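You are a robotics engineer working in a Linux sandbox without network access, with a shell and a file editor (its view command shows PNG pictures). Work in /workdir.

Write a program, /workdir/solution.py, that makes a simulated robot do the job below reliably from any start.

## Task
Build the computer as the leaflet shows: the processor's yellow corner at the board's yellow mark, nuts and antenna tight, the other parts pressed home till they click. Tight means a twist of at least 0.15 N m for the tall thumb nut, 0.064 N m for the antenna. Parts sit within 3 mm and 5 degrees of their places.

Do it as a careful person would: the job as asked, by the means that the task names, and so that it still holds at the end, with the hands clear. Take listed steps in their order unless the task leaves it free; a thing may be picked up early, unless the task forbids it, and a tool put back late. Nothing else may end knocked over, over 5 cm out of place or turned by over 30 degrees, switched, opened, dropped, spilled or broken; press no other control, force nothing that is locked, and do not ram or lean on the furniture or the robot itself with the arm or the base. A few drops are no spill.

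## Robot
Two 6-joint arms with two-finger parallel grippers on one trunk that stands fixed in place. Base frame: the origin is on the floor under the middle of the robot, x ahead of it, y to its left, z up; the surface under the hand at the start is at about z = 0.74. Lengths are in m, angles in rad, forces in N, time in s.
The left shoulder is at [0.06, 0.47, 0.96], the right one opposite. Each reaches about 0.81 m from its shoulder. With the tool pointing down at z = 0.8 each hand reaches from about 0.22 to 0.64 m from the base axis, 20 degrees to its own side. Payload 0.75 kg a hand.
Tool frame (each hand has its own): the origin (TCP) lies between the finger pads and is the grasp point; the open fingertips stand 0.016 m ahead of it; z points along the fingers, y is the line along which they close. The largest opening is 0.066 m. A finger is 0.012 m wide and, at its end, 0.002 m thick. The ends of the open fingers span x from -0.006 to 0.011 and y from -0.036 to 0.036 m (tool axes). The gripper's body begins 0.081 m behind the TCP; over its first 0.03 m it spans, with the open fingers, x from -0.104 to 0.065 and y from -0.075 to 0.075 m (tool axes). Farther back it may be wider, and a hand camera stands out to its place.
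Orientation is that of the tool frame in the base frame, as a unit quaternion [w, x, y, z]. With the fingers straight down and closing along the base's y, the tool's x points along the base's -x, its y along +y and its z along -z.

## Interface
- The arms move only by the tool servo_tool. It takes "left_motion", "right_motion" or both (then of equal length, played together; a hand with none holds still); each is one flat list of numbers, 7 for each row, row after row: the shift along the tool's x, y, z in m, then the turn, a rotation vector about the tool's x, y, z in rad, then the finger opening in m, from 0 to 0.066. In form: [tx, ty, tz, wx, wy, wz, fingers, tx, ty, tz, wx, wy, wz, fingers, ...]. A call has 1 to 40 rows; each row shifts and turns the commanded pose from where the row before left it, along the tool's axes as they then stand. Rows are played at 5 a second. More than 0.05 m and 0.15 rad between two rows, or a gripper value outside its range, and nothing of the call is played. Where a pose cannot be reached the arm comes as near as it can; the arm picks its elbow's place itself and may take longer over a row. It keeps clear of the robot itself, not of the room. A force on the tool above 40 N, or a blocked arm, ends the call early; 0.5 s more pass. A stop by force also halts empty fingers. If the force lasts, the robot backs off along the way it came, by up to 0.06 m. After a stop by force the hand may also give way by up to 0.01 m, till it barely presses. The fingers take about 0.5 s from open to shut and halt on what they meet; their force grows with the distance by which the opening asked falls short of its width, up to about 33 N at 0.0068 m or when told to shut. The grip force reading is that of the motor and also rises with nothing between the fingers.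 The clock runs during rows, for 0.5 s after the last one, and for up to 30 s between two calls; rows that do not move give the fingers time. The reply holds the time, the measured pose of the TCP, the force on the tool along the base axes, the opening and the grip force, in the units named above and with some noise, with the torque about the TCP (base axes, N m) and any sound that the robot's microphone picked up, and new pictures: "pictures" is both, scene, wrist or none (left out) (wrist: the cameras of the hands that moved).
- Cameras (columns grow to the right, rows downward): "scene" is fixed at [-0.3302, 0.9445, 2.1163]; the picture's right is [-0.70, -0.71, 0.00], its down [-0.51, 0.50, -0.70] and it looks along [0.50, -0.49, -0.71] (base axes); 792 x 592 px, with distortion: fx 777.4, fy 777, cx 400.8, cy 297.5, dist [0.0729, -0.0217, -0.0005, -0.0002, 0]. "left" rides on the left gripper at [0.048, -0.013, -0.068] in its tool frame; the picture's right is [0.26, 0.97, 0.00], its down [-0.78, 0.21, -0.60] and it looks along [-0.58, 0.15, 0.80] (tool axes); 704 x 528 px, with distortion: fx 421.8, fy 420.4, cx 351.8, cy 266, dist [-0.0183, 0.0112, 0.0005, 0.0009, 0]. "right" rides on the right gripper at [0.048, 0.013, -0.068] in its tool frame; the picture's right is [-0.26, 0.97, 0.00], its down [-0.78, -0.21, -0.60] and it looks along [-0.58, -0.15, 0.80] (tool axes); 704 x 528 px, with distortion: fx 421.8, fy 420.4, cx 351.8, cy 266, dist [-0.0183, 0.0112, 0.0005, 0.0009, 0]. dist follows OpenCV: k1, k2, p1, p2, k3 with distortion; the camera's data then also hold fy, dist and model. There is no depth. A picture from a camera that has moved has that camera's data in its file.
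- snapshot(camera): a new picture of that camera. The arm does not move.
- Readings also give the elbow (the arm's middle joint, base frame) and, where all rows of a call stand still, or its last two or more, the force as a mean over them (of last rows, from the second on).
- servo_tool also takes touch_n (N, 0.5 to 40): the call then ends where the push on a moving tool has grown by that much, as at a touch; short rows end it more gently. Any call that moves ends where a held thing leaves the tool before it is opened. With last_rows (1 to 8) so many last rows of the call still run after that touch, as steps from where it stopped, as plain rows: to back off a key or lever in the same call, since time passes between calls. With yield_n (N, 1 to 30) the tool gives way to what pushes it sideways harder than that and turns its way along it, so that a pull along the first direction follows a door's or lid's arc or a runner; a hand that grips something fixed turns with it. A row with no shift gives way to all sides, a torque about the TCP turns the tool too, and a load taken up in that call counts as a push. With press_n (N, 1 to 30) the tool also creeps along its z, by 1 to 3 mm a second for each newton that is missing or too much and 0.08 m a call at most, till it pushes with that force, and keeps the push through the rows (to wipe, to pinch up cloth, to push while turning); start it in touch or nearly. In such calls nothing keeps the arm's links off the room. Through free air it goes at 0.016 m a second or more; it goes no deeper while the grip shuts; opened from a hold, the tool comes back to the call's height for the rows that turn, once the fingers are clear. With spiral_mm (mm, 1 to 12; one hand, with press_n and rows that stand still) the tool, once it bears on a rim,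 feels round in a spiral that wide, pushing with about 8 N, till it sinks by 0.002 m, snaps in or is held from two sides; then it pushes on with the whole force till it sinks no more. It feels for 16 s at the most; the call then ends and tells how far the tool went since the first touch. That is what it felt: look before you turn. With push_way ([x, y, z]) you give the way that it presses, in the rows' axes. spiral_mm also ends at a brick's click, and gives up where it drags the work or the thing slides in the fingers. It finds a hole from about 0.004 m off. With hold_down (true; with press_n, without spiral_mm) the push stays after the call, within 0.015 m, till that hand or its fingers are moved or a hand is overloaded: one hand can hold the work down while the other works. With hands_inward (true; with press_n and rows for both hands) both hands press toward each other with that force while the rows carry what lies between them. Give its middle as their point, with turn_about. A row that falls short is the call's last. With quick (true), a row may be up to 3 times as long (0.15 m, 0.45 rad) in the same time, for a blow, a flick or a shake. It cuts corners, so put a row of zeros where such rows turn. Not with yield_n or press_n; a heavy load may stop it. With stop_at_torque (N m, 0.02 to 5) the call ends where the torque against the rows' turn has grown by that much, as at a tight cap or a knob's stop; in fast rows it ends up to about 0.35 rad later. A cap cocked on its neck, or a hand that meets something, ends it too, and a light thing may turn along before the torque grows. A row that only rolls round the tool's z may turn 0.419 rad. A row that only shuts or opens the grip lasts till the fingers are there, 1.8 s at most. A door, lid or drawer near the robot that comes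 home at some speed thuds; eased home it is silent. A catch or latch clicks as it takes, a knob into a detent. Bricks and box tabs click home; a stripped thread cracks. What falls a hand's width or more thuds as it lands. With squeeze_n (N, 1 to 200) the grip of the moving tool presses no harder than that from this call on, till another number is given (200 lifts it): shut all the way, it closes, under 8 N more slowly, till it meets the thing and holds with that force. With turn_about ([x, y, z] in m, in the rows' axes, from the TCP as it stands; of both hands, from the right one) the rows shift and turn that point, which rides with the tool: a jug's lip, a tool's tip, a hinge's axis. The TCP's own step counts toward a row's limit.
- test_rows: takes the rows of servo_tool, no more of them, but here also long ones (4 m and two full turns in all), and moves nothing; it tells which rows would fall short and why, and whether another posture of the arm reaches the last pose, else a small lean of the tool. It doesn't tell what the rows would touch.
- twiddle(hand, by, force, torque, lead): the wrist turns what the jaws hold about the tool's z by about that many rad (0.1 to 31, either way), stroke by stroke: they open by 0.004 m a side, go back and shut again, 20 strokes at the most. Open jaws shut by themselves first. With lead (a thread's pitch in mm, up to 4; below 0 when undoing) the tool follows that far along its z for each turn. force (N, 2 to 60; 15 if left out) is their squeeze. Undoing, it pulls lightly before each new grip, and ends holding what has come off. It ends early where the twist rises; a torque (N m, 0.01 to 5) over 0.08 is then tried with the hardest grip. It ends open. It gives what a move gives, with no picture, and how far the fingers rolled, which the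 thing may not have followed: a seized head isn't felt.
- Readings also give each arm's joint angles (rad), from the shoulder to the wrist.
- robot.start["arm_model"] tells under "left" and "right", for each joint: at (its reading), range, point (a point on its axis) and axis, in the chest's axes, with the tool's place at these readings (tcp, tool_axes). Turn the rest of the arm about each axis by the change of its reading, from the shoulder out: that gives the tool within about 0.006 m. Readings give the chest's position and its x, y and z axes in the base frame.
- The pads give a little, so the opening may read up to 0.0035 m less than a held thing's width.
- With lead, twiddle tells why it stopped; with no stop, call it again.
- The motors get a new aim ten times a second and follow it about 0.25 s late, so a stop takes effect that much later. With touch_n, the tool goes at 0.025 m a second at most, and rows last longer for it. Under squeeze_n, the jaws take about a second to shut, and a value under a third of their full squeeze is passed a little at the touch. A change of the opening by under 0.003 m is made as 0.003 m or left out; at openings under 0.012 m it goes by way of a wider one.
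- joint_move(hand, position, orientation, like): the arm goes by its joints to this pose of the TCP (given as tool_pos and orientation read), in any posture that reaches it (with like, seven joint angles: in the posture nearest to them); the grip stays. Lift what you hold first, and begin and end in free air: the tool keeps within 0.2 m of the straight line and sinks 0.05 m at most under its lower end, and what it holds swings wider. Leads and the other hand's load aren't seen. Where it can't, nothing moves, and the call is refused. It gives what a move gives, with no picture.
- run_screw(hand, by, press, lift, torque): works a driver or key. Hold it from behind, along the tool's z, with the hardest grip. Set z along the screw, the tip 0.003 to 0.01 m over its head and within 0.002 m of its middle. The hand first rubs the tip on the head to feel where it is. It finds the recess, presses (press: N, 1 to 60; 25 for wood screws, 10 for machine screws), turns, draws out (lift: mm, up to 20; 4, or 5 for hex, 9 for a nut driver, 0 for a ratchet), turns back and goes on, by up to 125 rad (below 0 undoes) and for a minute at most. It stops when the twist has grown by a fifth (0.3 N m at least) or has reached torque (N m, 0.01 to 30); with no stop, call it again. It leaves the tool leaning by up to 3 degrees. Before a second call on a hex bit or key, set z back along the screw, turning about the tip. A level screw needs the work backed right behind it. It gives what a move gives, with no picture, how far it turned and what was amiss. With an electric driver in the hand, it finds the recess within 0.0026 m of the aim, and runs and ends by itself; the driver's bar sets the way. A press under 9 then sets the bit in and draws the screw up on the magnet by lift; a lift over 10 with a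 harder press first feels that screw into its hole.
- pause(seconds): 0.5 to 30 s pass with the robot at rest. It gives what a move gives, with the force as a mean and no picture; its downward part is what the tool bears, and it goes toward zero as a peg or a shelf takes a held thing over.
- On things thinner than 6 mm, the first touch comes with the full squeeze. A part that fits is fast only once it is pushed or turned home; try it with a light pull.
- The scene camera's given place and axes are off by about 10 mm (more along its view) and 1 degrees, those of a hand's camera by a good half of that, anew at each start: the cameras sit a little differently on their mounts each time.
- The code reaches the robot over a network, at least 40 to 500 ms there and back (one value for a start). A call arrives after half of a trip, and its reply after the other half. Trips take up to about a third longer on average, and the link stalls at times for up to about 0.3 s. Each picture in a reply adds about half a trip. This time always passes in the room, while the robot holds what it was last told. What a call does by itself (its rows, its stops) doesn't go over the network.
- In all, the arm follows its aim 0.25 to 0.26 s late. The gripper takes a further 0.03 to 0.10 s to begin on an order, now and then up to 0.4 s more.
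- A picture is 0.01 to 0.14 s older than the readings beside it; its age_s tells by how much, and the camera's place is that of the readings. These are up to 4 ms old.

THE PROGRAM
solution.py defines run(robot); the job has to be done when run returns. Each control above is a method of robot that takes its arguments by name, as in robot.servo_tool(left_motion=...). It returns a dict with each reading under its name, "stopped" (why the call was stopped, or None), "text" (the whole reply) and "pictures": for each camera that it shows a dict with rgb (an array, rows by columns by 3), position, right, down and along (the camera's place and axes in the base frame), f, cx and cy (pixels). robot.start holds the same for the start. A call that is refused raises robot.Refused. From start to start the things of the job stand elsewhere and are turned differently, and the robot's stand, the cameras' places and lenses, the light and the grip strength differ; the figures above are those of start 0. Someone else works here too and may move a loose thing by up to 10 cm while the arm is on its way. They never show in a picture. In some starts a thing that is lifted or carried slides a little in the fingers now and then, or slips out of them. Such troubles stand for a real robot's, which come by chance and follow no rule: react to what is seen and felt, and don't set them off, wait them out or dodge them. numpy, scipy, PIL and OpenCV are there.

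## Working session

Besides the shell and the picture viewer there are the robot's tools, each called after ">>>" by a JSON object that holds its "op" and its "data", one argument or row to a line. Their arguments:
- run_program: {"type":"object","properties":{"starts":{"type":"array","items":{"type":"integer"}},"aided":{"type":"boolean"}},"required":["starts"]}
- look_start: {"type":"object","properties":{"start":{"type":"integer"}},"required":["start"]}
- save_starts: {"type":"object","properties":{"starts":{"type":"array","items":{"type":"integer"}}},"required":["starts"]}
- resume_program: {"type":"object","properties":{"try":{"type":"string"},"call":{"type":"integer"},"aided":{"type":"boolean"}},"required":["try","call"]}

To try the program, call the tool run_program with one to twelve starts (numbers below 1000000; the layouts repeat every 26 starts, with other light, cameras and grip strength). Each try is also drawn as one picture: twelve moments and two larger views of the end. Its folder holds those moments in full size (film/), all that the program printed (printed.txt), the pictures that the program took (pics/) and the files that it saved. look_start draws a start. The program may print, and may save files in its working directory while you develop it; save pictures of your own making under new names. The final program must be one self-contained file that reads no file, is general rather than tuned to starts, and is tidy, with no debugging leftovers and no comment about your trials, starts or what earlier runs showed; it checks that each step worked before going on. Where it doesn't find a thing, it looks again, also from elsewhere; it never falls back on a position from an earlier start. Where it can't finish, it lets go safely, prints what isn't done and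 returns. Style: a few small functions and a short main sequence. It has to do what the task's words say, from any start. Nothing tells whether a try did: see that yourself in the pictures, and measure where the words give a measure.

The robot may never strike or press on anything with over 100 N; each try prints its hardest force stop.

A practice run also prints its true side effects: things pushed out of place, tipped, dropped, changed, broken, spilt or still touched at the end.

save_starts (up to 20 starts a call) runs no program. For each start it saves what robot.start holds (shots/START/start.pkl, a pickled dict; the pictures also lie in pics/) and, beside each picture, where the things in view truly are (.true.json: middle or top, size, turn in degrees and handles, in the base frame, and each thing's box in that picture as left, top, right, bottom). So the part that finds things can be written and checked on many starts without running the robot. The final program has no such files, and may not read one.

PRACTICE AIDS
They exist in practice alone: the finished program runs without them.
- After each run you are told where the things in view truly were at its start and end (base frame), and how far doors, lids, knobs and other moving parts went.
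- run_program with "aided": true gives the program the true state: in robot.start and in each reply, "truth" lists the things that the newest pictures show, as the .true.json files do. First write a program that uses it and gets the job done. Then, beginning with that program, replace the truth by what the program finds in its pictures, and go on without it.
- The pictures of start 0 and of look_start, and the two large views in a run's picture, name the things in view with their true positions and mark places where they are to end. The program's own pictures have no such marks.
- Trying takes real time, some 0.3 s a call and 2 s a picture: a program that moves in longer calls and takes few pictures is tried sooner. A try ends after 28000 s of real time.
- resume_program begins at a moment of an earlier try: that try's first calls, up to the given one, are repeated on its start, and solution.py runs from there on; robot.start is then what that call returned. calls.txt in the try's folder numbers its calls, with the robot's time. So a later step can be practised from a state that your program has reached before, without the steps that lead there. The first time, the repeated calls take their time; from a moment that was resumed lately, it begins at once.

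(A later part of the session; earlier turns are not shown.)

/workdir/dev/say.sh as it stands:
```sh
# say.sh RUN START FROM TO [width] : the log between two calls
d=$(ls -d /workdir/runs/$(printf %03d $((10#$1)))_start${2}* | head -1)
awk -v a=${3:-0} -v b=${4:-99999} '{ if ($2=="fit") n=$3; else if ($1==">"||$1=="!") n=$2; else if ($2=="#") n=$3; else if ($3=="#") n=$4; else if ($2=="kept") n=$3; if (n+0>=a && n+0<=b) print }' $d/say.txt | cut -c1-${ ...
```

>>> {"op": "run_program", "data": {
  "starts": [301,308,310,311,294,309,293,287,288,295,298,300],
  "aided": true
}}

```text
start 301: the program ran to its end; ended at 2094 s after 994 calls; force stops 0; side effects: none; picture: runs/059_start301/film.png
truly, at the start (base frame, m): processor middle [0.649, 0.233, 0.759], turned -113.0 degrees; cooler middle [0.674, 0.324, 0.754], turned -98.0 degrees; tall thumb nut middle [0.508, 0.45, 0.76], turned -105.0 degrees; tall thumb nut middle [0.51, 0.407, 0.76], turned -53.0 degrees; cooler fan middle [0.743, 0.438, 0.748], turned -58.0 degrees; red memory stick middle [0.515, 0.284, 0.763], turned -87.0 degrees; white memory stick middle [0.513, 0.322, 0.763], turned -87.0 degrees; white memory stick middle [0.517, 0.246, 0.763], turned -87.0 degrees; red memory stick middle [0.52, 0.208, 0.763], turned -87.0 degrees; graphics card middle [0.734, -0.275, 0.782], turned -86.0 degrees; sound card middle [0.684, -0.278, 0.773], turned -86.0 degrees; teal drive middle [0.58, -0.222, 0.794], turned -79.0 degrees; teal drive middle [0.59, -0.269, 0.794], turned -79.0 degrees; purple heat sink middle [0.45, -0.284, 0.748], turned -101.0 degrees; yellow flash stick middle [0.351, -0.181, 0.77], turned -74.0 degrees; antenna middle [0.367, -0.239, 0.801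], turned -74.0 degrees
truly, at the end (base frame, m): cooler middle [0.394, 0.044, 0.783], turned -89.0 degrees; tall thumb nut middle [0.441, 0.043, 0.793], turned -148.0 degrees; tall thumb nut middle [0.349, 0.042, 0.793], turned -124.0 degrees; cooler fan middle [0.394, 0.044, 0.805], turned -89.0 degrees; red memory stick middle [0.392, 0.124, 0.778], turned -89.0 degrees; white memory stick middle [0.393, 0.101, 0.778], turned -90.0 degrees; white memory stick middle [0.394, -0.015, 0.778], turned -89.0 degrees; red memory stick middle [0.394, -0.038, 0.778], turned -89.0 degrees; graphics card middle [0.292, 0.062, 0.798], turned -89.0 degrees; sound card middle [0.245, 0.077, 0.788], turned -89.0 degrees; teal drive middle [0.417, -0.093, 0.801], turned -89.0 degrees; teal drive middle [0.417, -0.124, 0.801], turned -89.0 degrees; purple heat sink middle [0.274, -0.054, 0.768], turned -89.0 degrees; yellow flash stick middle [0.317, -0.113, 0.777], turned -89.0 degrees; antenna middle [0.257, -0.113, 0.808], turned -131.0 degrees; antenna holder middle [0.357, -0.212, 0.751], turned -75.0 degrees
The computer is built.
calls 994 pictures 237 clock 2093.4 cpu 87

start 308: the program ran to its end; ended at 2155 s after 1042 calls; force stops 0; side effects: none; picture: runs/059_start308/film.png
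truly, at the start (base frame, m): processor middle [0.71, 0.331, 0.759], turned -108.0 degrees; cooler middle [0.663, 0.423, 0.754], turned -87.0 degrees; tall thumb nut middle [0.574, 0.395, 0.76], turned -112.0 degrees; tall thumb nut middle [0.558, 0.442, 0.76], turned -125.0 degrees; cooler fan middle [0.747, 0.512, 0.748], turned -117.0 degrees; red memory stick middle [0.42, 0.388, 0.763], turned -88.0 degrees; white memory stick middle [0.418, 0.426, 0.763], turned -88.0 degrees; white memory stick middle [0.421, 0.35, 0.763], turned -88.0 degrees; red memory stick middle [0.422, 0.312, 0.763], turned -88.0 degrees; graphics card middle [0.682, -0.178, 0.782], turned -105.0 degrees; sound card middle [0.635, -0.165, 0.773], turned -105.0 degrees; teal drive middle [0.523, -0.123, 0.794], turned -99.0 degrees; teal drive middle [0.515, -0.171, 0.794], turned -99.0 degrees; purple heat sink middle [0.457, -0.258, 0.748], turned -103.0 degrees; yellow flash stick middle [0.327, -0.058, 0.77], turned -105.0 degrees; antenna middle [0.311, -0.116, 0.801], turned -105.0 degrees
truly, at the end (base frame, m): cooler middle [0.422, 0.151, 0.783], turned -89.0 degrees; tall thumb nut middle [0.469, 0.15, 0.793], turned -155.0 degrees; tall thumb nut middle [0.377, 0.149, 0.793], turned -174.0 degrees; cooler fan middle [0.422, 0.151, 0.805], turned -180.0 degrees; red memory stick middle [0.421, 0.231, 0.778], turned -89.0 degrees; white memory stick middle [0.421, 0.208, 0.778], turned -89.0 degrees; white memory stick middle [0.422, 0.092, 0.778], turned 91.0 degrees; red memory stick middle [0.422, 0.069, 0.778], turned 91.0 degrees; graphics card middle [0.321, 0.168, 0.798], turned -89.0 degrees; sound card middle [0.273, 0.183, 0.788], turned -88.0 degrees; teal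 drive middle [0.445, 0.014, 0.801], turned -89.0 degrees; teal drive middle [0.446, -0.017, 0.801], turned -89.0 degrees; purple heat sink middle [0.303, 0.052, 0.768], turned -89.0 degrees; yellow flash stick middle [0.345, -0.006, 0.777], turned -90.0 degrees; antenna middle [0.285, -0.007, 0.808], turned -84.0 degrees; memory holder middle [0.415, 0.371, 0.75], turned -87.0 degrees
297 mishap the fingers have slipped off the thumb nut
The computer is built.
calls 1042 pictures 239 clock 2154.9 cpu 90

start 310: the program ran to its end; ended at 2052 s after 1152 calls; force stops 0; side effects: none; picture: runs/059_start310/film.png
truly, at the start (base frame, m): processor middle [0.666, 0.312, 0.759], turned -98.0 degrees; cooler middle [0.777, 0.396, 0.754], turned -56.0 degrees; tall thumb nut middle [0.621, 0.488, 0.76], turned -102.0 degrees; tall thumb nut middle [0.569, 0.545, 0.76], turned -100.0 degrees; cooler fan middle [0.717, 0.536, 0.748], turned -60.0 degrees; red memory stick middle [0.507, 0.413, 0.763], turned -85.0 degrees; white memory stick middle [0.504, 0.451, 0.763], turned -85.0 degrees; white memory stick middle [0.511, 0.376, 0.763], turned -85.0 degrees; red memory stick middle [0.514, 0.338, 0.763], turned -85.0 degrees; graphics card middle [0.635, -0.233, 0.782], turned -88.0 degrees; sound card middle [0.586, -0.235, 0.773], turned -88.0 degrees; teal drive middle [0.499, -0.11, 0.794], turned -90.0 degrees; teal drive middle [0.5, -0.158, 0.794], turned -90.0 degrees; purple heat sink middle [0.382, -0.24, 0.748], turned -119.0 degrees; yellow flash stick middle [0.253, -0.019, 0.77], turned -52.0 degrees; antenna middle [0.289, -0.066, 0.801], turned -52.0 degrees
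truly, at the end (base frame, m): cooler middle [0.435, 0.143, 0.783], turned -90.0 degrees; tall thumb nut middle [0.389, 0.142, 0.793], turned -176.0 degrees; tall thumb nut middle [0.481, 0.143, 0.793], turned -153.0 degrees; cooler fan middle [0.435, 0.143, 0.805], turned -180.0 degrees; red memory stick middle [0.433, 0.223, 0.778], turned -89.0 degrees; white memory stick middle [0.433, 0.201, 0.778], turned -89.0 degrees; white memory stick middle [0.433, 0.085, 0.778], turned -90.0 degrees; red memory stick middle [0.433, 0.061, 0.778], turned -89.0 degrees; graphics card middle [0.332, 0.162, 0.798], turned -89.0 degrees; sound card middle [0.284, 0.177, 0.789], turned -89.0 degrees; teal drive middle [0.456, 0.007, 0.801], turned -90.0 degrees; teal drive middle [0.456, -0.024, 0.801], turned -90.0 degrees; purple heat sink middle [0.313, 0.046, 0.768], turned 90.0 degrees; yellow flash stick middle [0.287, -0.057, 0.749], turned -126.0 degrees; antenna middle [0.296, -0.013, 0.808], turned -48.0 degrees; memory holder middle [0.503, 0.396, 0.75], turned -84.0 degrees
800 mishap I have lost sight of the flash stick
810 mishap I have lost sight of the flash stick
842 mishap the fingers have missed the flash stick
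858 mishap the fingers have missed the flash stick
871 mishap the fingers have missed the flash stick
888 mishap the fingers have missed the flash stick
SKIP flash stick the fingers have missed the flash stick
Not done: flash stick
calls 1152 pictures 284 clock 2052.3 cpu 108

start 311: the program ran to its end; ended at 1965 s after 974 calls; force stops 0; side effects: none; picture: runs/059_start311/film.png
truly, at the start (base frame, m): processor middle [0.721, 0.279, 0.759], turned -81.0 degrees; cooler middle [0.711, 0.415, 0.754], turned -81.0 degrees; tall thumb nut middle [0.626, 0.5, 0.76], turned -80.0 degrees; tall thumb nut middle [0.408, 0.51, 0.76], turned -83.0 degrees; cooler fan middle [0.712, 0.507, 0.748], turned -99.0 degrees; red memory stick middle [0.52, 0.388, 0.763], turned -99.0 degrees; white memory stick middle [0.526, 0.425, 0.763], turned -99.0 degrees; white memory stick middle [0.514, 0.35, 0.763], turned -99.0 degrees; red memory stick middle [0.509, 0.312, 0.763], turned -99.0 degrees; graphics card middle [0.673, -0.222, 0.782], turned -72.0 degrees; sound card middle [0.626, -0.237, 0.773], turned -72.0 degrees; teal drive middle [0.508, -0.119, 0.794], turned -82.0 degrees; teal drive middle [0.515, -0.166, 0.794], turned -82.0 degrees; purple heat sink middle [0.392, -0.166, 0.748], turned -123.0 degrees; yellow flash stick middle [0.296, -0.053, 0.77], turned -76.0 degrees; antenna middle [0.31, -0.111, 0.801], turned -76.0 degrees
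truly, at the end (base frame, m): cooler middle [0.434, 0.142, 0.783], turned -89.0 degrees; tall thumb nut middle [0.388, 0.141, 0.793], turned -93.0 degrees; tall thumb nut middle [0.48, 0.142, 0.793], turned -41.0 degrees; cooler fan middle [0.434, 0.142, 0.805], turned -180.0 degrees; red memory stick middle [0.431, 0.223, 0.778], turned -89.0 degrees; white memory stick middle [0.431, 0.2, 0.778], turned -89.0 degrees; white memory stick middle [0.432, 0.084, 0.778], turned -89.0 degrees; red memory stick middle [0.432, 0.061, 0.778], turned -89.0 degrees; graphics card middle [0.331, 0.161, 0.798], turned -89.0 degrees; sound card middle [0.282, 0.176, 0.788], turned -89.0 degrees; teal drive middle [0.455, 0.006, 0.801], turned -90.0 degrees; teal drive middle [0.455, -0.025, 0.801], turned -89.0 degrees; purple heat sink middle [0.313, 0.045, 0.768], turned 90.0 degrees; yellow flash stick middle [0.355, -0.014, 0.777], turned -90.0 degrees; antenna middle [0.295, -0.015, 0.808], turned -70.0 degrees; memory holder middle [0.511, 0.371, 0.75], turned -98.0 degrees
389 mishap I have lost the fan
The computer is built.
calls 974 pictures 229 clock 1964.8 cpu 89

start 294: the program ran to its end; ended at 1980 s after 958 calls; force stops 0; side effects: none; picture: runs/059_start294/film.png
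truly, at the start (base frame, m): processor middle [0.741, 0.292, 0.759], turned -108.0 degrees; cooler middle [0.693, 0.421, 0.754], turned -110.0 degrees; tall thumb nut middle [0.526, 0.441, 0.76], turned -67.0 degrees; tall thumb nut middle [0.578, 0.414, 0.76], turned -99.0 degrees; cooler fan middle [0.639, 0.514, 0.748], turned -89.0 degrees; red memory stick middle [0.357, 0.388, 0.763], turned -78.0 degrees; white memory stick middle [0.349, 0.425, 0.763], turned -78.0 degrees; white memory stick middle [0.365, 0.351, 0.763], turned -78.0 degrees; red memory stick middle [0.373, 0.314, 0.763], turned -78.0 degrees; graphics card middle [0.691, -0.197, 0.782], turned -74.0 degrees; sound card middle [0.643, -0.21, 0.773], turned -74.0 degrees; teal drive middle [0.522, -0.122, 0.794], turned -79.0 degrees; teal drive middle [0.531, -0.169, 0.794], turned -79.0 degrees; purple heat sink middle [0.385, -0.18, 0.748], turned -81.0 degrees; yellow flash stick middle [0.359, -0.059, 0.77], turned -104.0 degrees; antenna middle [0.345, -0.117, 0.801], turned -104.0 degrees
truly, at the end (base frame, m): cooler middle [0.435, 0.145, 0.783], turned -90.0 degrees; tall thumb nut middle [0.481, 0.145, 0.793], turned -110.0 degrees; tall thumb nut middle [0.389, 0.144, 0.793], turned -145.0 degrees; cooler fan middle [0.435, 0.145, 0.805], turned -89.0 degrees; red memory stick middle [0.433, 0.225, 0.778], turned -90.0 degrees; white memory stick middle [0.433, 0.202, 0.778], turned -90.0 degrees; white memory stick middle [0.433, 0.086, 0.778], turned 91.0 degrees; red memory stick middle [0.434, 0.063, 0.778], turned 91.0 degrees; graphics card middle [0.332, 0.164, 0.798], turned -89.0 degrees; sound card middle [0.285, 0.179, 0.789], turned -90.0 degrees; teal drive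 middle [0.456, 0.008, 0.801], turned -90.0 degrees; teal drive middle [0.456, -0.023, 0.801], turned -90.0 degrees; purple heat sink middle [0.314, 0.048, 0.768], turned 90.0 degrees; yellow flash stick middle [0.356, -0.011, 0.778], turned -90.0 degrees; antenna middle [0.296, -0.011, 0.808], turned -87.0 degrees; memory holder middle [0.357, 0.372, 0.75], turned -77.0 degrees
The computer is built.
calls 958 pictures 244 clock 1979.8 cpu 94

start 309: the program ran to its end; ended at 2282 s after 1060 calls; force stops 1, the hardest at 40 N; side effects: none; picture: runs/059_start309/film.png
truly, at the start (base frame, m): processor middle [0.645, 0.253, 0.759], turned -107.0 degrees; cooler middle [0.646, 0.341, 0.754], turned -92.0 degrees; tall thumb nut middle [0.663, 0.45, 0.76], turned -61.0 degrees; tall thumb nut middle [0.541, 0.41, 0.76], turned -104.0 degrees; cooler fan middle [0.75, 0.356, 0.748], turned -86.0 degrees; red memory stick middle [0.453, 0.308, 0.763], turned -79.0 degrees; white memory stick middle [0.445, 0.345, 0.763], turned -79.0 degrees; white memory stick middle [0.46, 0.27, 0.763], turned -79.0 degrees; red memory stick middle [0.467, 0.233, 0.763], turned -79.0 degrees; graphics card middle [0.756, -0.311, 0.782], turned -89.0 degrees; sound card middle [0.706, -0.312, 0.773], turned -89.0 degrees; teal drive middle [0.547, -0.235, 0.794], turned -88.0 degrees; teal drive middle [0.549, -0.283, 0.794], turned -88.0 degrees; purple heat sink middle [0.433, -0.245, 0.748], turned -99.0 degrees; yellow flash stick middle [0.326, -0.117, 0.77], turned -73.0 degrees; antenna middle [0.343, -0.175, 0.801], turned -73.0 degrees
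truly, at the end (base frame, m): cooler middle [0.422, 0.071, 0.783], turned -93.0 degrees; tall thumb nut middle [0.377, 0.073, 0.793], turned -167.0 degrees; tall thumb nut middle [0.469, 0.068, 0.793], turned -164.0 degrees; cooler fan middle [0.422, 0.071, 0.805], turned 177.0 degrees; red memory stick middle [0.426, 0.152, 0.778], turned -93.0 degrees; white memory stick middle [0.424, 0.129, 0.778], turned -93.0 degrees; white memory stick middle [0.418, 0.013, 0.778], turned 87.0 degrees; red memory stick middle [0.416, -0.01, 0.778], turned 87.0 degrees; graphics card middle [0.322, 0.097, 0.798], turned -93.0 degrees; sound card middle [0.275, 0.114, 0.788], turned -93.0 degrees; teal drive middle [0.435, -0.066, 0.801], turned -93.0 degrees; teal drive middle [0.433, -0.097, 0.801], turned -93.0 degrees; purple heat sink middle [0.296, -0.018, 0.768], turned -93.0 degrees; antenna middle [0.274, -0.076, 0.808], turned -79.0 degrees; memory holder middle [0.454, 0.293, 0.75], turned -78.0 degrees; antenna holder middle [0.333, -0.178, 0.751], turned -62.0 degrees
137 mishap I have lost the cooler
The computer is built.
calls 1060 pictures 248 clock 2282.2 cpu 96

start 293: the program ran to its end; ended at 1821 s after 988 calls; force stops 0; side effects: none; picture: runs/059_start293/film.png
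truly, at the start (base frame, m): processor middle [0.682, 0.282, 0.759], turned -72.0 degrees; cooler middle [0.711, 0.371, 0.754], turned -98.0 degrees; tall thumb nut middle [0.496, 0.416, 0.76], turned -90.0 degrees; tall thumb nut middle [0.435, 0.479, 0.76], turned -81.0 degrees; cooler fan middle [0.728, 0.488, 0.748], turned -65.0 degrees; red memory stick middle [0.506, 0.32, 0.763], turned -90.0 degrees; white memory stick middle [0.506, 0.358, 0.763], turned -90.0 degrees; white memory stick middle [0.506, 0.282, 0.763], turned -90.0 degrees; red memory stick middle [0.506, 0.244, 0.763], turned -90.0 degrees; graphics card middle [0.672, -0.265, 0.782], turned -63.0 degrees; sound card middle [0.628, -0.288, 0.773], turned -63.0 degrees; teal drive middle [0.496, -0.171, 0.794], turned -97.0 degrees; teal drive middle [0.491, -0.219, 0.794], turned -97.0 degrees; purple heat sink middle [0.479, -0.323, 0.748], turned -97.0 degrees; yellow flash stick middle [0.405, -0.225, 0.77], turned -101.0 degrees; antenna middle [0.394, -0.284, 0.801], turned -101.0 degrees
truly, at the end (base frame, m): cooler middle [0.43, 0.095, 0.783], turned -89.0 degrees; tall thumb nut middle [0.477, 0.095, 0.793], turned -57.0 degrees; tall thumb nut middle [0.385, 0.093, 0.793], turned -155.0 degrees; cooler fan middle [0.43, 0.095, 0.805], turned -88.0 degrees; red memory stick middle [0.427, 0.175, 0.778], turned -88.0 degrees; white memory stick middle [0.428, 0.152, 0.778], turned -89.0 degrees; white memory stick middle [0.43, 0.036, 0.778], turned -88.0 degrees; red memory stick middle [0.43, 0.013, 0.778], turned -88.0 degrees; graphics card middle [0.328, 0.112, 0.798], turned -88.0 degrees; sound card middle [0.28, 0.126, 0.788], turned -88.0 degrees; teal drive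 middle [0.453, -0.042, 0.801], turned -89.0 degrees; teal drive middle [0.454, -0.073, 0.801], turned -89.0 degrees; purple heat sink middle [0.311, -0.004, 0.768], turned -88.0 degrees; yellow flash stick middle [0.354, -0.062, 0.777], turned -89.0 degrees; antenna middle [0.294, -0.064, 0.808], turned -54.0 degrees; antenna holder middle [0.395, -0.256, 0.751], turned -101.0 degrees
The computer is built.
calls 988 pictures 227 clock 1821.0 cpu 82

start 287: the program ran to its end; ended at 1866 s after 972 calls; force stops 0; side effects: none; picture: runs/059_start287/film.png
truly, at the start (base frame, m): processor middle [0.682, 0.31, 0.759], turned -102.0 degrees; cooler middle [0.678, 0.437, 0.754], turned -90.0 degrees; tall thumb nut middle [0.57, 0.554, 0.76], turned -60.0 degrees; tall thumb nut middle [0.396, 0.415, 0.76], turned -106.0 degrees; cooler fan middle [0.643, 0.566, 0.748], turned -106.0 degrees; red memory stick middle [0.517, 0.412, 0.763], turned -84.0 degrees; white memory stick middle [0.514, 0.45, 0.763], turned -84.0 degrees; white memory stick middle [0.521, 0.374, 0.763], turned -84.0 degrees; red memory stick middle [0.525, 0.337, 0.763], turned -84.0 degrees; graphics card middle [0.67, -0.21, 0.782], turned -94.0 degrees; sound card middle [0.621, -0.207, 0.773], turned -94.0 degrees; teal drive middle [0.506, -0.12, 0.794], turned -90.0 degrees; teal drive middle [0.506, -0.168, 0.794], turned -90.0 degrees; purple heat sink middle [0.544, -0.268, 0.748], turned -66.0 degrees; yellow flash stick middle [0.379, -0.154, 0.77], turned -117.0 degrees; antenna middle [0.352, -0.208, 0.801], turned -117.0 degrees
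truly, at the end (base frame, m): cooler middle [0.411, 0.146, 0.783], turned -89.0 degrees; tall thumb nut middle [0.458, 0.146, 0.793], turned -102.0 degrees; tall thumb nut middle [0.366, 0.145, 0.793], turned 169.0 degrees; cooler fan middle [0.411, 0.146, 0.805], turned -88.0 degrees; red memory stick middle [0.409, 0.227, 0.778], turned -90.0 degrees; white memory stick middle [0.409, 0.204, 0.778], turned -89.0 degrees; white memory stick middle [0.41, 0.088, 0.778], turned -89.0 degrees; red memory stick middle [0.411, 0.065, 0.778], turned -89.0 degrees; graphics card middle [0.309, 0.165, 0.798], turned -89.0 degrees; sound card middle [0.261, 0.18, 0.788], turned -89.0 degrees; teal drive middle [0.433, 0.01, 0.801], turned -89.0 degrees; teal drive middle [0.433, -0.021, 0.801], turned -90.0 degrees; purple heat sink middle [0.291, 0.049, 0.768], turned -89.0 degrees; yellow flash stick middle [0.333, -0.01, 0.777], turned -90.0 degrees; antenna middle [0.273, -0.011, 0.808], turned -67.0 degrees; memory holder middle [0.516, 0.395, 0.75], turned -84.0 degrees
The computer is built.
calls 972 pictures 244 clock 1865.7 cpu 95

start 288: the program ran to its end; ended at 2334 s after 1227 calls; force stops 2, the hardest at 47 N; side effects: none; picture: runs/059_start288/film.png
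truly, at the start (base frame, m): processor middle [0.622, 0.287, 0.759], turned -73.0 degrees; cooler middle [0.738, 0.364, 0.754], turned -84.0 degrees; tall thumb nut middle [0.508, 0.501, 0.76], turned -90.0 degrees; tall thumb nut middle [0.632, 0.463, 0.76], turned -102.0 degrees; cooler fan middle [0.745, 0.471, 0.748], turned -59.0 degrees; red memory stick middle [0.463, 0.364, 0.763], turned -80.0 degrees; white memory stick middle [0.456, 0.401, 0.763], turned -80.0 degrees; white memory stick middle [0.47, 0.326, 0.763], turned -80.0 degrees; red memory stick middle [0.477, 0.289, 0.763], turned -80.0 degrees; graphics card middle [0.704, -0.275, 0.782], turned -101.0 degrees; sound card middle [0.655, -0.266, 0.773], turned -101.0 degrees; teal drive middle [0.544, -0.157, 0.794], turned -94.0 degrees; teal drive middle [0.541, -0.205, 0.794], turned -94.0 degrees; purple heat sink middle [0.554, -0.337, 0.748], turned -123.0 degrees; yellow flash stick middle [0.327, -0.081, 0.77], turned -95.0 degrees; antenna middle [0.321, -0.141, 0.801], turned -95.0 degrees
truly, at the end (base frame, m): cooler middle [0.452, 0.103, 0.783], turned -89.0 degrees; tall thumb nut middle [0.498, 0.103, 0.793], turned 134.0 degrees; tall thumb nut middle [0.406, 0.102, 0.793], turned -179.0 degrees; cooler fan middle [0.452, 0.103, 0.805], turned 180.0 degrees; red memory stick middle [0.449, 0.184, 0.778], turned -90.0 degrees; white memory stick middle [0.449, 0.161, 0.778], turned -90.0 degrees; white memory stick middle [0.45, 0.045, 0.778], turned 91.0 degrees; red memory stick middle [0.451, 0.022, 0.778], turned 91.0 degrees; graphics card middle [0.349, 0.122, 0.798], turned -89.0 degrees; sound card middle [0.301, 0.137, 0.788], turned -90.0 degrees; teal drive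 middle [0.473, -0.033, 0.801], turned -89.0 degrees; teal drive middle [0.473, -0.064, 0.801], turned -90.0 degrees; purple heat sink middle [0.331, 0.006, 0.768], turned -90.0 degrees; yellow flash stick middle [0.373, -0.053, 0.777], turned -90.0 degrees; antenna middle [0.313, -0.053, 0.808], turned -103.0 degrees; memory holder middle [0.462, 0.345, 0.75], turned -80.0 degrees
873 mishap the heat sink does not go in
975 mishap the heat sink does not go in
The computer is built.
calls 1227 pictures 310 clock 2333.8 cpu 118

start 295: the program ran to its end; ended at 308 s after 141 calls; force stops 0; side effects: none; picture: runs/059_start295/film.png
truly, at the start (base frame, m): processor middle [0.73, 0.291, 0.759], turned -88.0 degrees; cooler middle [0.789, 0.381, 0.754], turned -78.0 degrees; tall thumb nut middle [0.484, 0.494, 0.76], turned -85.0 degrees; tall thumb nut middle [0.46, 0.424, 0.76], turned -92.0 degrees; cooler fan middle [0.679, 0.48, 0.748], turned -78.0 degrees; red memory stick middle [0.564, 0.346, 0.763], turned -91.0 degrees; white memory stick middle [0.564, 0.384, 0.763], turned -91.0 degrees; white memory stick middle [0.563, 0.308, 0.763], turned -91.0 degrees; red memory stick middle [0.563, 0.27, 0.763], turned -91.0 degrees; graphics card middle [0.698, -0.264, 0.782], turned -84.0 degrees; sound card middle [0.648, -0.269, 0.773], turned -84.0 degrees; teal drive middle [0.551, -0.159, 0.794], turned -96.0 degrees; teal drive middle [0.546, -0.206, 0.794], turned -96.0 degrees; purple heat sink middle [0.558, -0.299, 0.748], turned -97.0 degrees; yellow flash stick middle [0.351, -0.155, 0.77], turned -73.0 degrees; antenna middle [0.368, -0.213, 0.801], turned -73.0 degrees
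truly, at the end (base frame, m): processor middle [0.727, 0.32, 0.751], turned -84.0 degrees; cooler middle [0.789, 0.381, 0.754], turned -78.0 degrees; tall thumb nut middle [0.484, 0.494, 0.76], turned -85.0 degrees; tall thumb nut middle [0.46, 0.424, 0.76], turned -92.0 degrees; cooler fan middle [0.679, 0.48, 0.748], turned -78.0 degrees; red memory stick middle [0.564, 0.346, 0.763], turned -91.0 degrees; white memory stick middle [0.564, 0.384, 0.763], turned -91.0 degrees; white memory stick middle [0.563, 0.308, 0.763], turned -91.0 degrees; red memory stick middle [0.563, 0.27, 0.763], turned -91.0 degrees; graphics card middle [0.698, -0.264, 0.782], turned -84.0 degrees; sound card middle [0.648, -0.269, 0.773], turned -84.0 degrees; teal drive middle [0.551, -0.159, 0.794], turned -96.0 degrees; teal drive middle [0.546, -0.206, 0.794], turned -96.0 degrees; purple heat sink middle [0.558, -0.299, 0.748], turned -97.0 degrees; yellow flash stick middle [0.351, -0.155, 0.77], turned -73.0 degrees; antenna middle [0.368, -0.213, 0.801], turned -73.0 degrees
75 mishap the fingers have missed the processor
85 mishap I have lost the processor stand
SKIP processor I cannot find the processor stand
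Stopped: I cannot find the processor stand
Not done: processor, cooler, thumb nut, thumb nut, fan, white memory stick, white memory stick, red memory stick, red memory stick, drive, drive, flash stick, heat sink, antenna, graphics card, sound card
calls 141 pictures 40 clock 307.8 cpu 31

start 298: the program ran to its end; ended at 1857 s after 996 calls; force stops 1, the hardest at 41 N; side effects: none; picture: runs/059_start298/film.png
truly, at the start (base frame, m): processor middle [0.588, 0.275, 0.759], turned -104.0 degrees; cooler middle [0.762, 0.348, 0.754], turned -55.0 degrees; tall thumb nut middle [0.643, 0.406, 0.76], turned -60.0 degrees; tall thumb nut middle [0.557, 0.491, 0.76], turned -92.0 degrees; cooler fan middle [0.687, 0.505, 0.748], turned -119.0 degrees; red memory stick middle [0.425, 0.344, 0.763], turned -67.0 degrees; white memory stick middle [0.41, 0.379, 0.763], turned -67.0 degrees; white memory stick middle [0.44, 0.309, 0.763], turned -67.0 degrees; red memory stick middle [0.455, 0.274, 0.763], turned -67.0 degrees; graphics card middle [0.68, -0.238, 0.782], turned -104.0 degrees; sound card middle [0.631, -0.226, 0.773], turned -104.0 degrees; teal drive middle [0.508, -0.173, 0.794], turned -79.0 degrees; teal drive middle [0.516, -0.221, 0.794], turned -79.0 degrees; purple heat sink middle [0.509, -0.292, 0.748], turned -75.0 degrees; yellow flash stick middle [0.397, -0.186, 0.77], turned -111.0 degrees; antenna middle [0.376, -0.242, 0.801], turned -111.0 degrees
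truly, at the end (base frame, m): cooler middle [0.439, 0.094, 0.783], turned -89.0 degrees; tall thumb nut middle [0.484, 0.094, 0.793], turned -111.0 degrees; tall thumb nut middle [0.392, 0.093, 0.793], turned -165.0 degrees; cooler fan middle [0.439, 0.094, 0.805], turned -89.0 degrees; red memory stick middle [0.436, 0.174, 0.778], turned -89.0 degrees; white memory stick middle [0.436, 0.151, 0.778], turned -89.0 degrees; white memory stick middle [0.437, 0.035, 0.778], turned 91.0 degrees; red memory stick middle [0.437, 0.012, 0.779], turned 91.0 degrees; graphics card middle [0.336, 0.112, 0.798], turned -89.0 degrees; sound card middle [0.288, 0.126, 0.788], turned -89.0 degrees; teal drive middle [0.46, -0.042, 0.801], turned -89.0 degrees; teal drive middle [0.46, -0.073, 0.801], turned -89.0 degrees; purple heat sink middle [0.317, -0.004, 0.768], turned -89.0 degrees; yellow flash stick middle [0.36, -0.062, 0.777], turned -88.0 degrees; antenna middle [0.3, -0.063, 0.808], turned -85.0 degrees; memory holder middle [0.426, 0.33, 0.75], turned -67.0 degrees
The computer is built.
calls 996 pictures 246 clock 1857.1 cpu 91

start 300: the program ran to its end; ended at 2011 s after 1117 calls; force stops 0; side effects: none; picture: runs/059_start300/film.png
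truly, at the start (base frame, m): processor middle [0.625, 0.292, 0.759], turned -88.0 degrees; cooler middle [0.733, 0.331, 0.754], turned -89.0 degrees; tall thumb nut middle [0.582, 0.396, 0.76], turned -104.0 degrees; tall thumb nut middle [0.446, 0.402, 0.76], turned -102.0 degrees; cooler fan middle [0.652, 0.438, 0.748], turned -73.0 degrees; red memory stick middle [0.466, 0.295, 0.763], turned -102.0 degrees; white memory stick middle [0.474, 0.332, 0.763], turned -102.0 degrees; white memory stick middle [0.458, 0.258, 0.763], turned -102.0 degrees; red memory stick middle [0.45, 0.221, 0.763], turned -102.0 degrees; graphics card middle [0.683, -0.291, 0.782], turned -71.0 degrees; sound card middle [0.637, -0.307, 0.773], turned -71.0 degrees; teal drive middle [0.519, -0.23, 0.794], turned -107.0 degrees; teal drive middle [0.505, -0.276, 0.794], turned -107.0 degrees; purple heat sink middle [0.493, -0.388, 0.748], turned -111.0 degrees; yellow flash stick middle [0.343, -0.097, 0.77], turned -105.0 degrees; antenna middle [0.328, -0.155, 0.801], turned -105.0 degrees
truly, at the end (base frame, m): cooler middle [0.419, 0.066, 0.783], turned -93.0 degrees; tall thumb nut middle [0.373, 0.068, 0.793], turned 172.0 degrees; tall thumb nut middle [0.465, 0.062, 0.793], turned 105.0 degrees; cooler fan middle [0.419, 0.066, 0.805], turned -92.0 degrees; red memory stick middle [0.422, 0.146, 0.778], turned -93.0 degrees; white memory stick middle [0.421, 0.123, 0.778], turned -93.0 degrees; white memory stick middle [0.414, 0.007, 0.778], turned 87.0 degrees; red memory stick middle [0.413, -0.016, 0.779], turned 87.0 degrees; graphics card middle [0.318, 0.091, 0.798], turned -93.0 degrees; sound card middle [0.271, 0.109, 0.788], turned -93.0 degrees;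 teal drive middle [0.429, -0.103, 0.801], turned -93.0 degrees; teal drive middle [0.431, -0.072, 0.801], turned -93.0 degrees; purple heat sink middle [0.292, -0.023, 0.768], turned -93.0 degrees; yellow flash stick middle [0.33, -0.085, 0.777], turned -93.0 degrees; antenna middle [0.27, -0.081, 0.808], turned -121.0 degrees; memory holder middle [0.454, 0.28, 0.75], turned -102.0 degrees
89 mishap the board has not come along
155 mishap I have lost the processor
197 mishap I have lost the cooler
The computer is built.
calls 1117 pictures 252 clock 2010.8 cpu 91
```

```bash
cd /workdir && bash dev/say.sh 59 295 58 90 200 | grep -v " 0.0 0 u" | head -60
```

```text
   . fit 61 left board 0.91 900 u 1.4 [ 0.4  1.9  0.8 -0.  -0.   0.2]
   . slid board [ 0.3  2.3  0.1 -0.   0.   0. ] from home [-162.3    7.4   -0.2   -0.     0.     0.3]
== kept 61 drawn  t 126.7
   . ===== processor
   . plan [ -7.1   0.   21.6   0.  -35.    0. ] 0.0 [-0.33  1.06  0.91  0.36  0.57 -0.58] [-0.96  0.69  1.62  0.91  0.59 -1.64]
   . left travel [0.715 0.293 0.808] spare 0.007 2
   . fit 63 left processor stand 0.99 291 u 1.7 [ 0.3  1.9 -0.6  0.1  0.1  0.5]
   . fit 63 left processor 0.99 269 u 0.4 [ 0.   0.  -0.   0.2 -0.2 -0. ]
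   . fit 65 left processor stand 0.96 521 u 0.9 [ 0.1  0.3 -0.   0.1 -0.   0. ]
   . fit 65 left processor 0.96 457 u 0.2 [-0.  -0.   0.  -0.  -0.1 -0.1]
   . at grip [-2.6 -1.3 -1.3  0.1  0.  -0.1]
narrow # 73 p [716.7 291.6 780.8] lag [ 0.  5. -3.  1.  3.  2.] F [-12.1   3.7   2.6] gap 35.9
   . on ledge [-2.7 -0.4 -0.5  0.1 -0.7  0.1]
shut # 75 p [716.9 293.2 779.4] lag [  1.  12.   3. -16.   6.   8.] F [-5.4  2.5  7.1] gap 27.7
75 mishap the fingers have missed the processor
== kept 75 mishap  t 151.3
   . plan [ -7.1   0.   21.6   0.  -35.    0. ] 0.0 [-0.33  1.06  0.91  0.38  0.57 -0.6 ] [-0.96  0.69  1.62  0.91  0.59 -1.65]
   . left travel [0.715 0.293 0.808] spare 0.0079 1
   . fit 83 left processor stand 0.06 155 u 1.0 [ 0.4 -0.3  0.6 -0.  -0.1 -0. ]
   . fit 83 left processor stand 0.21 202 u 1.6 [10.4 -6.1  0.2  0.  -0.   5.1]
   . fit 83 left processor 0.07 121 u 0.2 [-0.  -0.2 -0.  -0.   0.  -0. ]
   . fit 83 left processor 0.64 114 u 2.6 [-4.2 -3.5 -3.3 -2.   0.3 -1.7]
   . fit 85 left processor stand 0.11 539 u 2.3 [-1.   0.1 -1.5  0.1  0.2  0. ]
   . fit 85 left processor stand 0.17 454 u 3.1 [29.9 -1.5  0.3 -0.  -0.   4.1]
   . fit 85 left processor 0.17 451 u 3.5 [ 0.2 -0.1 -2.   1.6  0.7  1.7]
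   . fit 85 left processor 0.23 432 u 1.8 [-0.5 -0.4 -2.8  2.9 -4.2  2.9]
85 mishap I have lost the processor stand
== kept 85 mishap  t 167.3
   . left travel [0.603 0.308 1.007] spare 0.007 1
```

```bash
cd /workdir && bash dev/say.sh 59 310 775 860 200 | grep -v " 0.0 0 u" | head -110
```

```text
   . fit 777 left board 0.83 900 u 1.2 [ 0.1  0.2 -0.1  0.   0.   0. ]
   . fit 777 right board 0.67 876 u 0.8 [-0.1 -0.1  0.1 -0.  -0.   0. ]
   . fit 777 left flash stick 0.82 91 u 0.6 [ 0.1 -0.2 -0.2 -0.1 -0.2  0.1]
   . fit 777 right flash stick 0.6 127 u 0.9 [ 0.   0.2  0.1  0.1  0.1 -0.1]
  > 777 [-0.4 -0.1 11.4  0.2 -0.2  0.6] [-0.5 -0.2 11.3  0.1 -0.3  0.6] 0.82 F [ -8.9 -10.   11. ] true z 23 [ 3.5 -5.6 -1.1] 4
  ! 778 servo_tool {'press_n': 9, 'spiral_mm': 2.6666666666666665, 'push_way': [-0.40213989774776454, 0.0385465828059875, 0.9147664530323537]} None ['the right tool went since the first touch: [0.0006
   . fit 780 left board 0.81 900 u 0.6 [ 0.1  0.2 -0.   0.   0.  -0. ]
   . fit 780 right board 0.63 871 u 1.8 [-0.2 -0.3 -0.  -0.   0.   0. ]
   . fit 780 left flash stick 0.66 96 u 1.2 [-0.2 -0.5  0.3 -0.4  0.2  0. ]
   . fit 780 right flash stick 0.51 127 u 0.7 [ 0.  -0.3 -0.1 -0.2  0.  -0.1]
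   . fit 780 left flash stick 0.77 95 u 0.5 [ 0.1 -1.8  0.6 -2.4  0.1  0.3]
   . fit 780 right flash stick 0.5 126 u 0.7 [ 0.  -0.2 -0.1  0.1 -0.  -0.1]
  > 780 [ 0.6  1.2 10.2  0.5 -0.6 -0.4] [ 0.4  0.5 10.4 -0.  -0.3 -0.5] 0.66 F [-1.3 -1.7  8.7] true z 23 [ 4.5 -5.8 -2. ] 3
   . fit 782 left board 0.8 900 u 0.6 [ 0.1  0.2 -0.   0.   0.   0. ]
   . fit 782 right board 0.65 874 u 1.3 [-0.  -0.2  0.1  0.   0.  -0.1]
   . fit 782 left flash stick 0.7 94 u 0.9 [ 0.  -0.3  0.3 -0.3  0.1  0. ]
   . fit 782 right flash stick 0.52 127 u 0.4 [-0.  -0.2 -0.  -0.1  0.  -0.1]
   . fit 782 left flash stick 0.77 97 u 0.4 [ 0.3 -1.4  0.5 -1.8 -0.1  0.1]
   . fit 782 right flash stick 0.54 127 u 0.4 [-0.1 -0.1  0.  -0.  -0.   0.1]
  > 782 [ 0.5  0.8 10.4  0.3 -0.2 -0. ] [ 0.4  0.4 10.6 -0.1 -0.  -0.1] 0.7 F [-1.9 -3.5 19.1] true z 23 [ 4.7 -5.7 -1.7] 3
   . fit 784 left board 0.82 900 u 0.3 [ 0.  0.  0. -0.  0.  0.]
   . fit 784 right board 0.68 885 u 1.2 [ 0.3 -0.4 -0.3 -0.   0.  -0.1]
   . fit 784 left flash stick 0.7 94 u 0.9 [-0.2 -0.3  0.2 -0.3  0.3 -0. ]
   . fit 784 right flash stick 0.52 127 u 0.6 [-0.  -0.1  0.  -0.2  0.1 -0.1]
   . fit 784 left flash stick 0.77 95 u 0.6 [ 0.2 -2.1  0.1 -2.8 -0.1  0.4]
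   . fit 784 right flash stick 0.58 126 u 0.4 [-0.1  0.1  0.1 -0.  -0.1  0.1]
  > 784 [ 0.8  0.9 10.2  0.2 -0.2  0.2] [ 0.4  0.8 10.6 -0.3  0.2  0.1] 0.7 F [ 0.7 -0.2 20. ] true z 23 [ 3.8 -5.3 -1.8] 3
   . fit 786 left board 0.83 900 u 0.3 [ 0.   0.1 -0.   0.   0.   0. ]
   . fit 786 right board 0.68 900 u 0.7 [ 0.2 -0.1  0.   0.   0.  -0.1]
   . fit 786 left flash stick 0.75 93 u 0.7 [-0.  -0.3  0.1 -0.4  0.1 -0. ]
   . fit 786 right flash stick 0.53 129 u 0.6 [-0.1 -0.2  0.  -0.2  0.  -0.1]
   . fit 786 left flash stick 0.79 93 u 0.5 [ 0.3 -2.1  0.1 -2.9 -0.1  0.3]
   . fit 786 right flash stick 0.58 127 u 0.9 [-0.3  0.2  0.3 -0.2  0.1  0.6]
  > 786 [ 0.7  1.7 10.5  0.3  0.2  0. ] [ 0.6  1.1 10.6 -0.3  0.2 -0.1] 0.75 F [ 3.1  1.6 21.3] true z 23 [ 4.1 -4.8 -1.7] 3
   . fit 788 left board 0.82 900 u 0.4 [-0. -0. -0.  0.  0.  0.]
   . fit 788 right board 0.68 900 u 0.8 [ 0.2 -0.1  0.   0.   0.  -0.1]
   . fit 788 left flash stick 0.78 94 u 0.7 [ 0.1 -0.5  0.1 -0.5  0.   0.1]
   . fit 788 right flash stick 0.53 128 u 0.6 [-0.1 -0.1  0.  -0.2  0.  -0.1]
  > 788 [ 0.7  1.4 10.6  0.1  0.2  0.2] [ 0.6  0.9 10.7 -0.6  0.3  0.1] 0.78 F [ 2.7  0.5 20.7] true z 23 [ 4.1 -6.  -1.7] 3
   . fit 790 left board 0.8 900 u 0.5 [-0.1 -0.1 -0.   0.   0.   0. ]
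   . fit 790 right board 0.67 900 u 1.0 [-0.1  0.3  0.1  0.  -0.   0. ]
   . fit 790 left flash stick 0.76 93 u 0.8 [-0.1 -0.5  0.1 -0.5  0.1  0. ]
   . fit 790 right flash stick 0.53 128 u 0.4 [-0.1 -0.   0.1 -0.1  0.  -0.1]
   . fit 790 left flash stick 0.78 93 u 0.6 [ 0.2 -1.9 -0.1 -2.7 -0.   0.5]
   . fit 790 right flash stick 0.62 126 u 0.6 [-0.2  0.1  0.2 -0.2  0.   0.2]
  > 790 [ 0.7  1.7 10.6  0.2 -0.2  0.2] [ 0.7  1.1 10.7 -0.4  0.1  0.1] 0.76 F [ 0.9  0.4 18.9] true z 23 [ 4.  -5.9 -1.7] 3
   . fit 792 left board 0.81 900 u 0.5 [ 0.  0. -0.  0.  0. -0.]
   . fit 792 right board 0.66 900 u 0.5 [-0.  0. -0. -0. -0.  0.]
   . fit 792 left flash stick 0.75 92 u 0.6 [ 0.1 -0.4 -0.  -0.5 -0.   0. ]
   . fit 792 right flash stick 0.54 129 u 0.5 [-0.1 -0.   0.1 -0.1  0.  -0.1]
   . fit 792 left flash stick 0.81 93 u 0.6 [ 0.5 -2.  -0.2 -2.8 -0.4  0.4]
   . fit 792 right flash stick 0.59 123 u 0.9 [-0.3  0.2  0.3 -0.3  0.1  0.5]
  > 792 [ 0.6  1.6 10.6  0.1  0.1 -0. ] [ 0.6  1.1 10.6 -0.4  0.1 -0.1] 0.75 F [ 2.4  1.2 19.6] true z 23 [ 4.  -5.9 -1.7] 2
press 5 # 793 p [359.7 -23.2 808.5] lag [ -1.  35.  11.  -6. -10. -10.] F [ 0.3  0.9 25. ] gap 7.8
press 11 # 794 p [359.5 -22.8 808.2] lag [ -2.  50.  13. -25.  -3.   1.] F [-0.4 -2.8 30.6] gap 7.8
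press 17 # 795 p [359.4 -24.4 806.7] lag [ -4.  65.  16. -18.   1.  -8.] F [-6.3 -6.3 33.3] gap 7.8
press 22 # 796 p [359.6 -25.4 805.9] lag [ -3.  77.  18. -24.   4.   2.] F [-6.1 -7.1 35.6] gap 7.8
press 27 # 797 p [359.3 -37.6 782.3] lag [ 6. 52. 14. -6.  7.  0.] F [-1.9 -5.7 26.6] gap 7.8
press 32 # 798 p [359.2 -37.7 782.3] lag [  8.  31.  14. -12.   6.   3.] F [-1.3 -4.2 19.2] gap 7.8
   . fit 800 left board 0.8 900 u 0.5 [-0.2 -0.1 -0.   0.   0.  -0. ]
   . fit 800 right board 0.66 847 u 0.7 [-0.1 -0.2 -0.1 -0.   0.  -0. ]
   . fit 800 left flash stick 0.11 76 u 0.2 [ 0.1  0.   0.1  0.  -0.1 -0. ]
   . fit 800 right flash stick 0.16 127 u 0.2 [-0.  -0.2 -0.  -0.1  0.1 -0. ]
   . fit 800 left flash stick 0.09 112 u 1.6 [-0.1 -6.4  6.1 -4.8  0.3  0. ]
   . fit 800 right flash stick 0.28 148 u 1.1 [-0.3 -4.5  0.2 -7.7  0.5 -0.2]
  > 800 [-4.7 -6.8  1.1 -1.4  1.  -0. ] [-4.6 -6.1  1.6 -1.4  0.9  0.1] 0.0 F [ 4.   2.8 -6.5] true z 32 [  2.9  -1.8 -18.8] 48
800 mishap I have lost sight of the flash stick
== kept 800 mishap  t 1413.8
   . left travel [0.3  0.46 1.02] spare 0.007 1
   . right travel [ 0.359 -0.026  0.835] spare 0.0076 1
   . watch 60
   . left travel [0.317 0.062 0.873] spare 0.007 1
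   . left travel [0.317 0.062 0.873] spare 0.007 1
   . fit 810 left board 0.84 900 u 1.4 [-0.1  0.4 -0.9  0.   0.1  0.1]
   . fit 810 right board 0.7 900 u 1.0 [-0.1  0.3  0.1 -0.  -0.1  0. ]
   . fit 810 left flash stick 0.07 101 u 0.1 [ 0.  0.  0.  0.  0. -0.]
   . fit 810 right flash stick 0.16 128 u 0.2 [ 0.   0.1  0.  -0.  -0.  -0. ]
   . fit 810 left flash stick 0.03 83 u 0.8 [-0.2 -4.8  2.5 -3.8  0.3  0.1]
   . fit 810 right flash stick 0.22 157 u 0.6 [ 0.3  2.9  1.3  1.2 -0.2 -0.5]
  > 810 [ 1.1  4.  45.2  0.7 -0.5 -0.1] [ 0.9  3.6 44.9  0.7 -0.5 -0.1] 0.0 F [ 1.3 -0.3  4.2] true z 76 [  3.9  -0.7 -18.5] 50
810 mishap I have lost sight of the flash stick
== kept 810 mishap  t 1432.8
   . left travel [0.3  0.46 1.02] spare 0.007 1
   . right travel [ 0.246 -0.055  0.831] spare 0.0034 2
   . fit 819 right holder 0.62 210 u 0.8 [-0.2  0.2  0.  -0.  -0.  -0.1]
   . fit 819 right holder 0.61 210 u 0.5 [-0.1  0.1  0.1 -0.  -0.1 -0.2]
   . plan [ -0.   -1.1  51.2  11.8 -11.8  89.4] 0.0 [ 1.07  0.56  1.71  0.33  0.8  -1.34] [ 0.94  0.73  1.36  0.19  0.86 -0.7 ]
   . right travel [ 0.241 -0.048  0.896] spare 0.0016 1
   . fit 830 right holder 0.41 94 u 1.0 [-0.4 -1.  -0.5 -0.1  0.1 -0. ]
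   . fit 830 right holder 0.41 94 u 0.1 [-0.3 -1.2 -0.1 -0.   0.   0.1]
   . fit 830 right flash stick 0.0 56 u 0.0 [-0. -0. -0.  0. -0.  0.]
   . fit 830 right flash stick 0.03 50 u 0.8 [ 0.1 -1.2 -0.4  2.6  0.2 -0.1]
   . fit 832 right holder 0.36 245 u 0.5 [ 0.1 -0.2  0.2  0.  -0.   0. ]
   . fit 832 right holder 0.36 245 u 0.3 [ 0.1 -0.3  0.2  0.  -0.   0. ]
   . fit 832 right flash stick 0.01 155 u 0.1 [ 0.  -0.  -0.   0.1 -0.  -0. ]
   . fit 832 right flash stick 0.09 152 u 2.2 [-2.9  1.5  1.4 -4.  -5.6 -1.4]
   . at grip [-0.  -0.6 -0.3  0.5 -0.1 -0.4]
shut # 842 p [241.1 -47.3 797.4] lag [ 1.  4.  0. -2. -0.  0.] F [-2.1 -6.6  2.5] gap 0.0
842 mishap the fingers have missed the flash stick
== kept 842 mishap  t 1485.7
   . plan [ -0.   -9.4  49.   15.7  15.7 -89. ] 0.0 [1.02 0.55 1.76 0.47 0.77 1.63] [0.91 0.69 1.48 0.31 0.74 2.32]
   . right travel [ 0.246 -0.054  0.893] spare 0.0048 1
   . fit 849 right holder 0.54 377 u 1.1 [0.  1.1 0.1 0.1 0.  0. ]
   . fit 849 right holder 0.54 377 u 0.3 [ 0.   1.2 -0.   0.   0.  -0. ]
   . fit 849 right flash stick 0.0 83 u 0.0 [ 0.  0.  0. -0.  0. -0.]
   . fit 851 right holder 0.61 532 u 0.9 [ 0.3 -0.   0.1 -0.  -0.1 -0. ]
   . fit 851 right holder 0.6 532 u 0.6 [ 0.4 -0.   0.1 -0.  -0.1 -0. ]
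   . fit 851 right flash stick 0.07 130 u 2.2 [-1.1 -0.   0.1 -0.  -2.2  0. ]
   . at grip [ 0.6 -0.8 -0.2 -0.1  0.2 -0.3]
shut # 858 p [245.3 -54.2 795.5] lag [ -0. -25.  -0.  -2.   0.   5.] F [ 5.2  9.6 -5.2] gap 0.0
```

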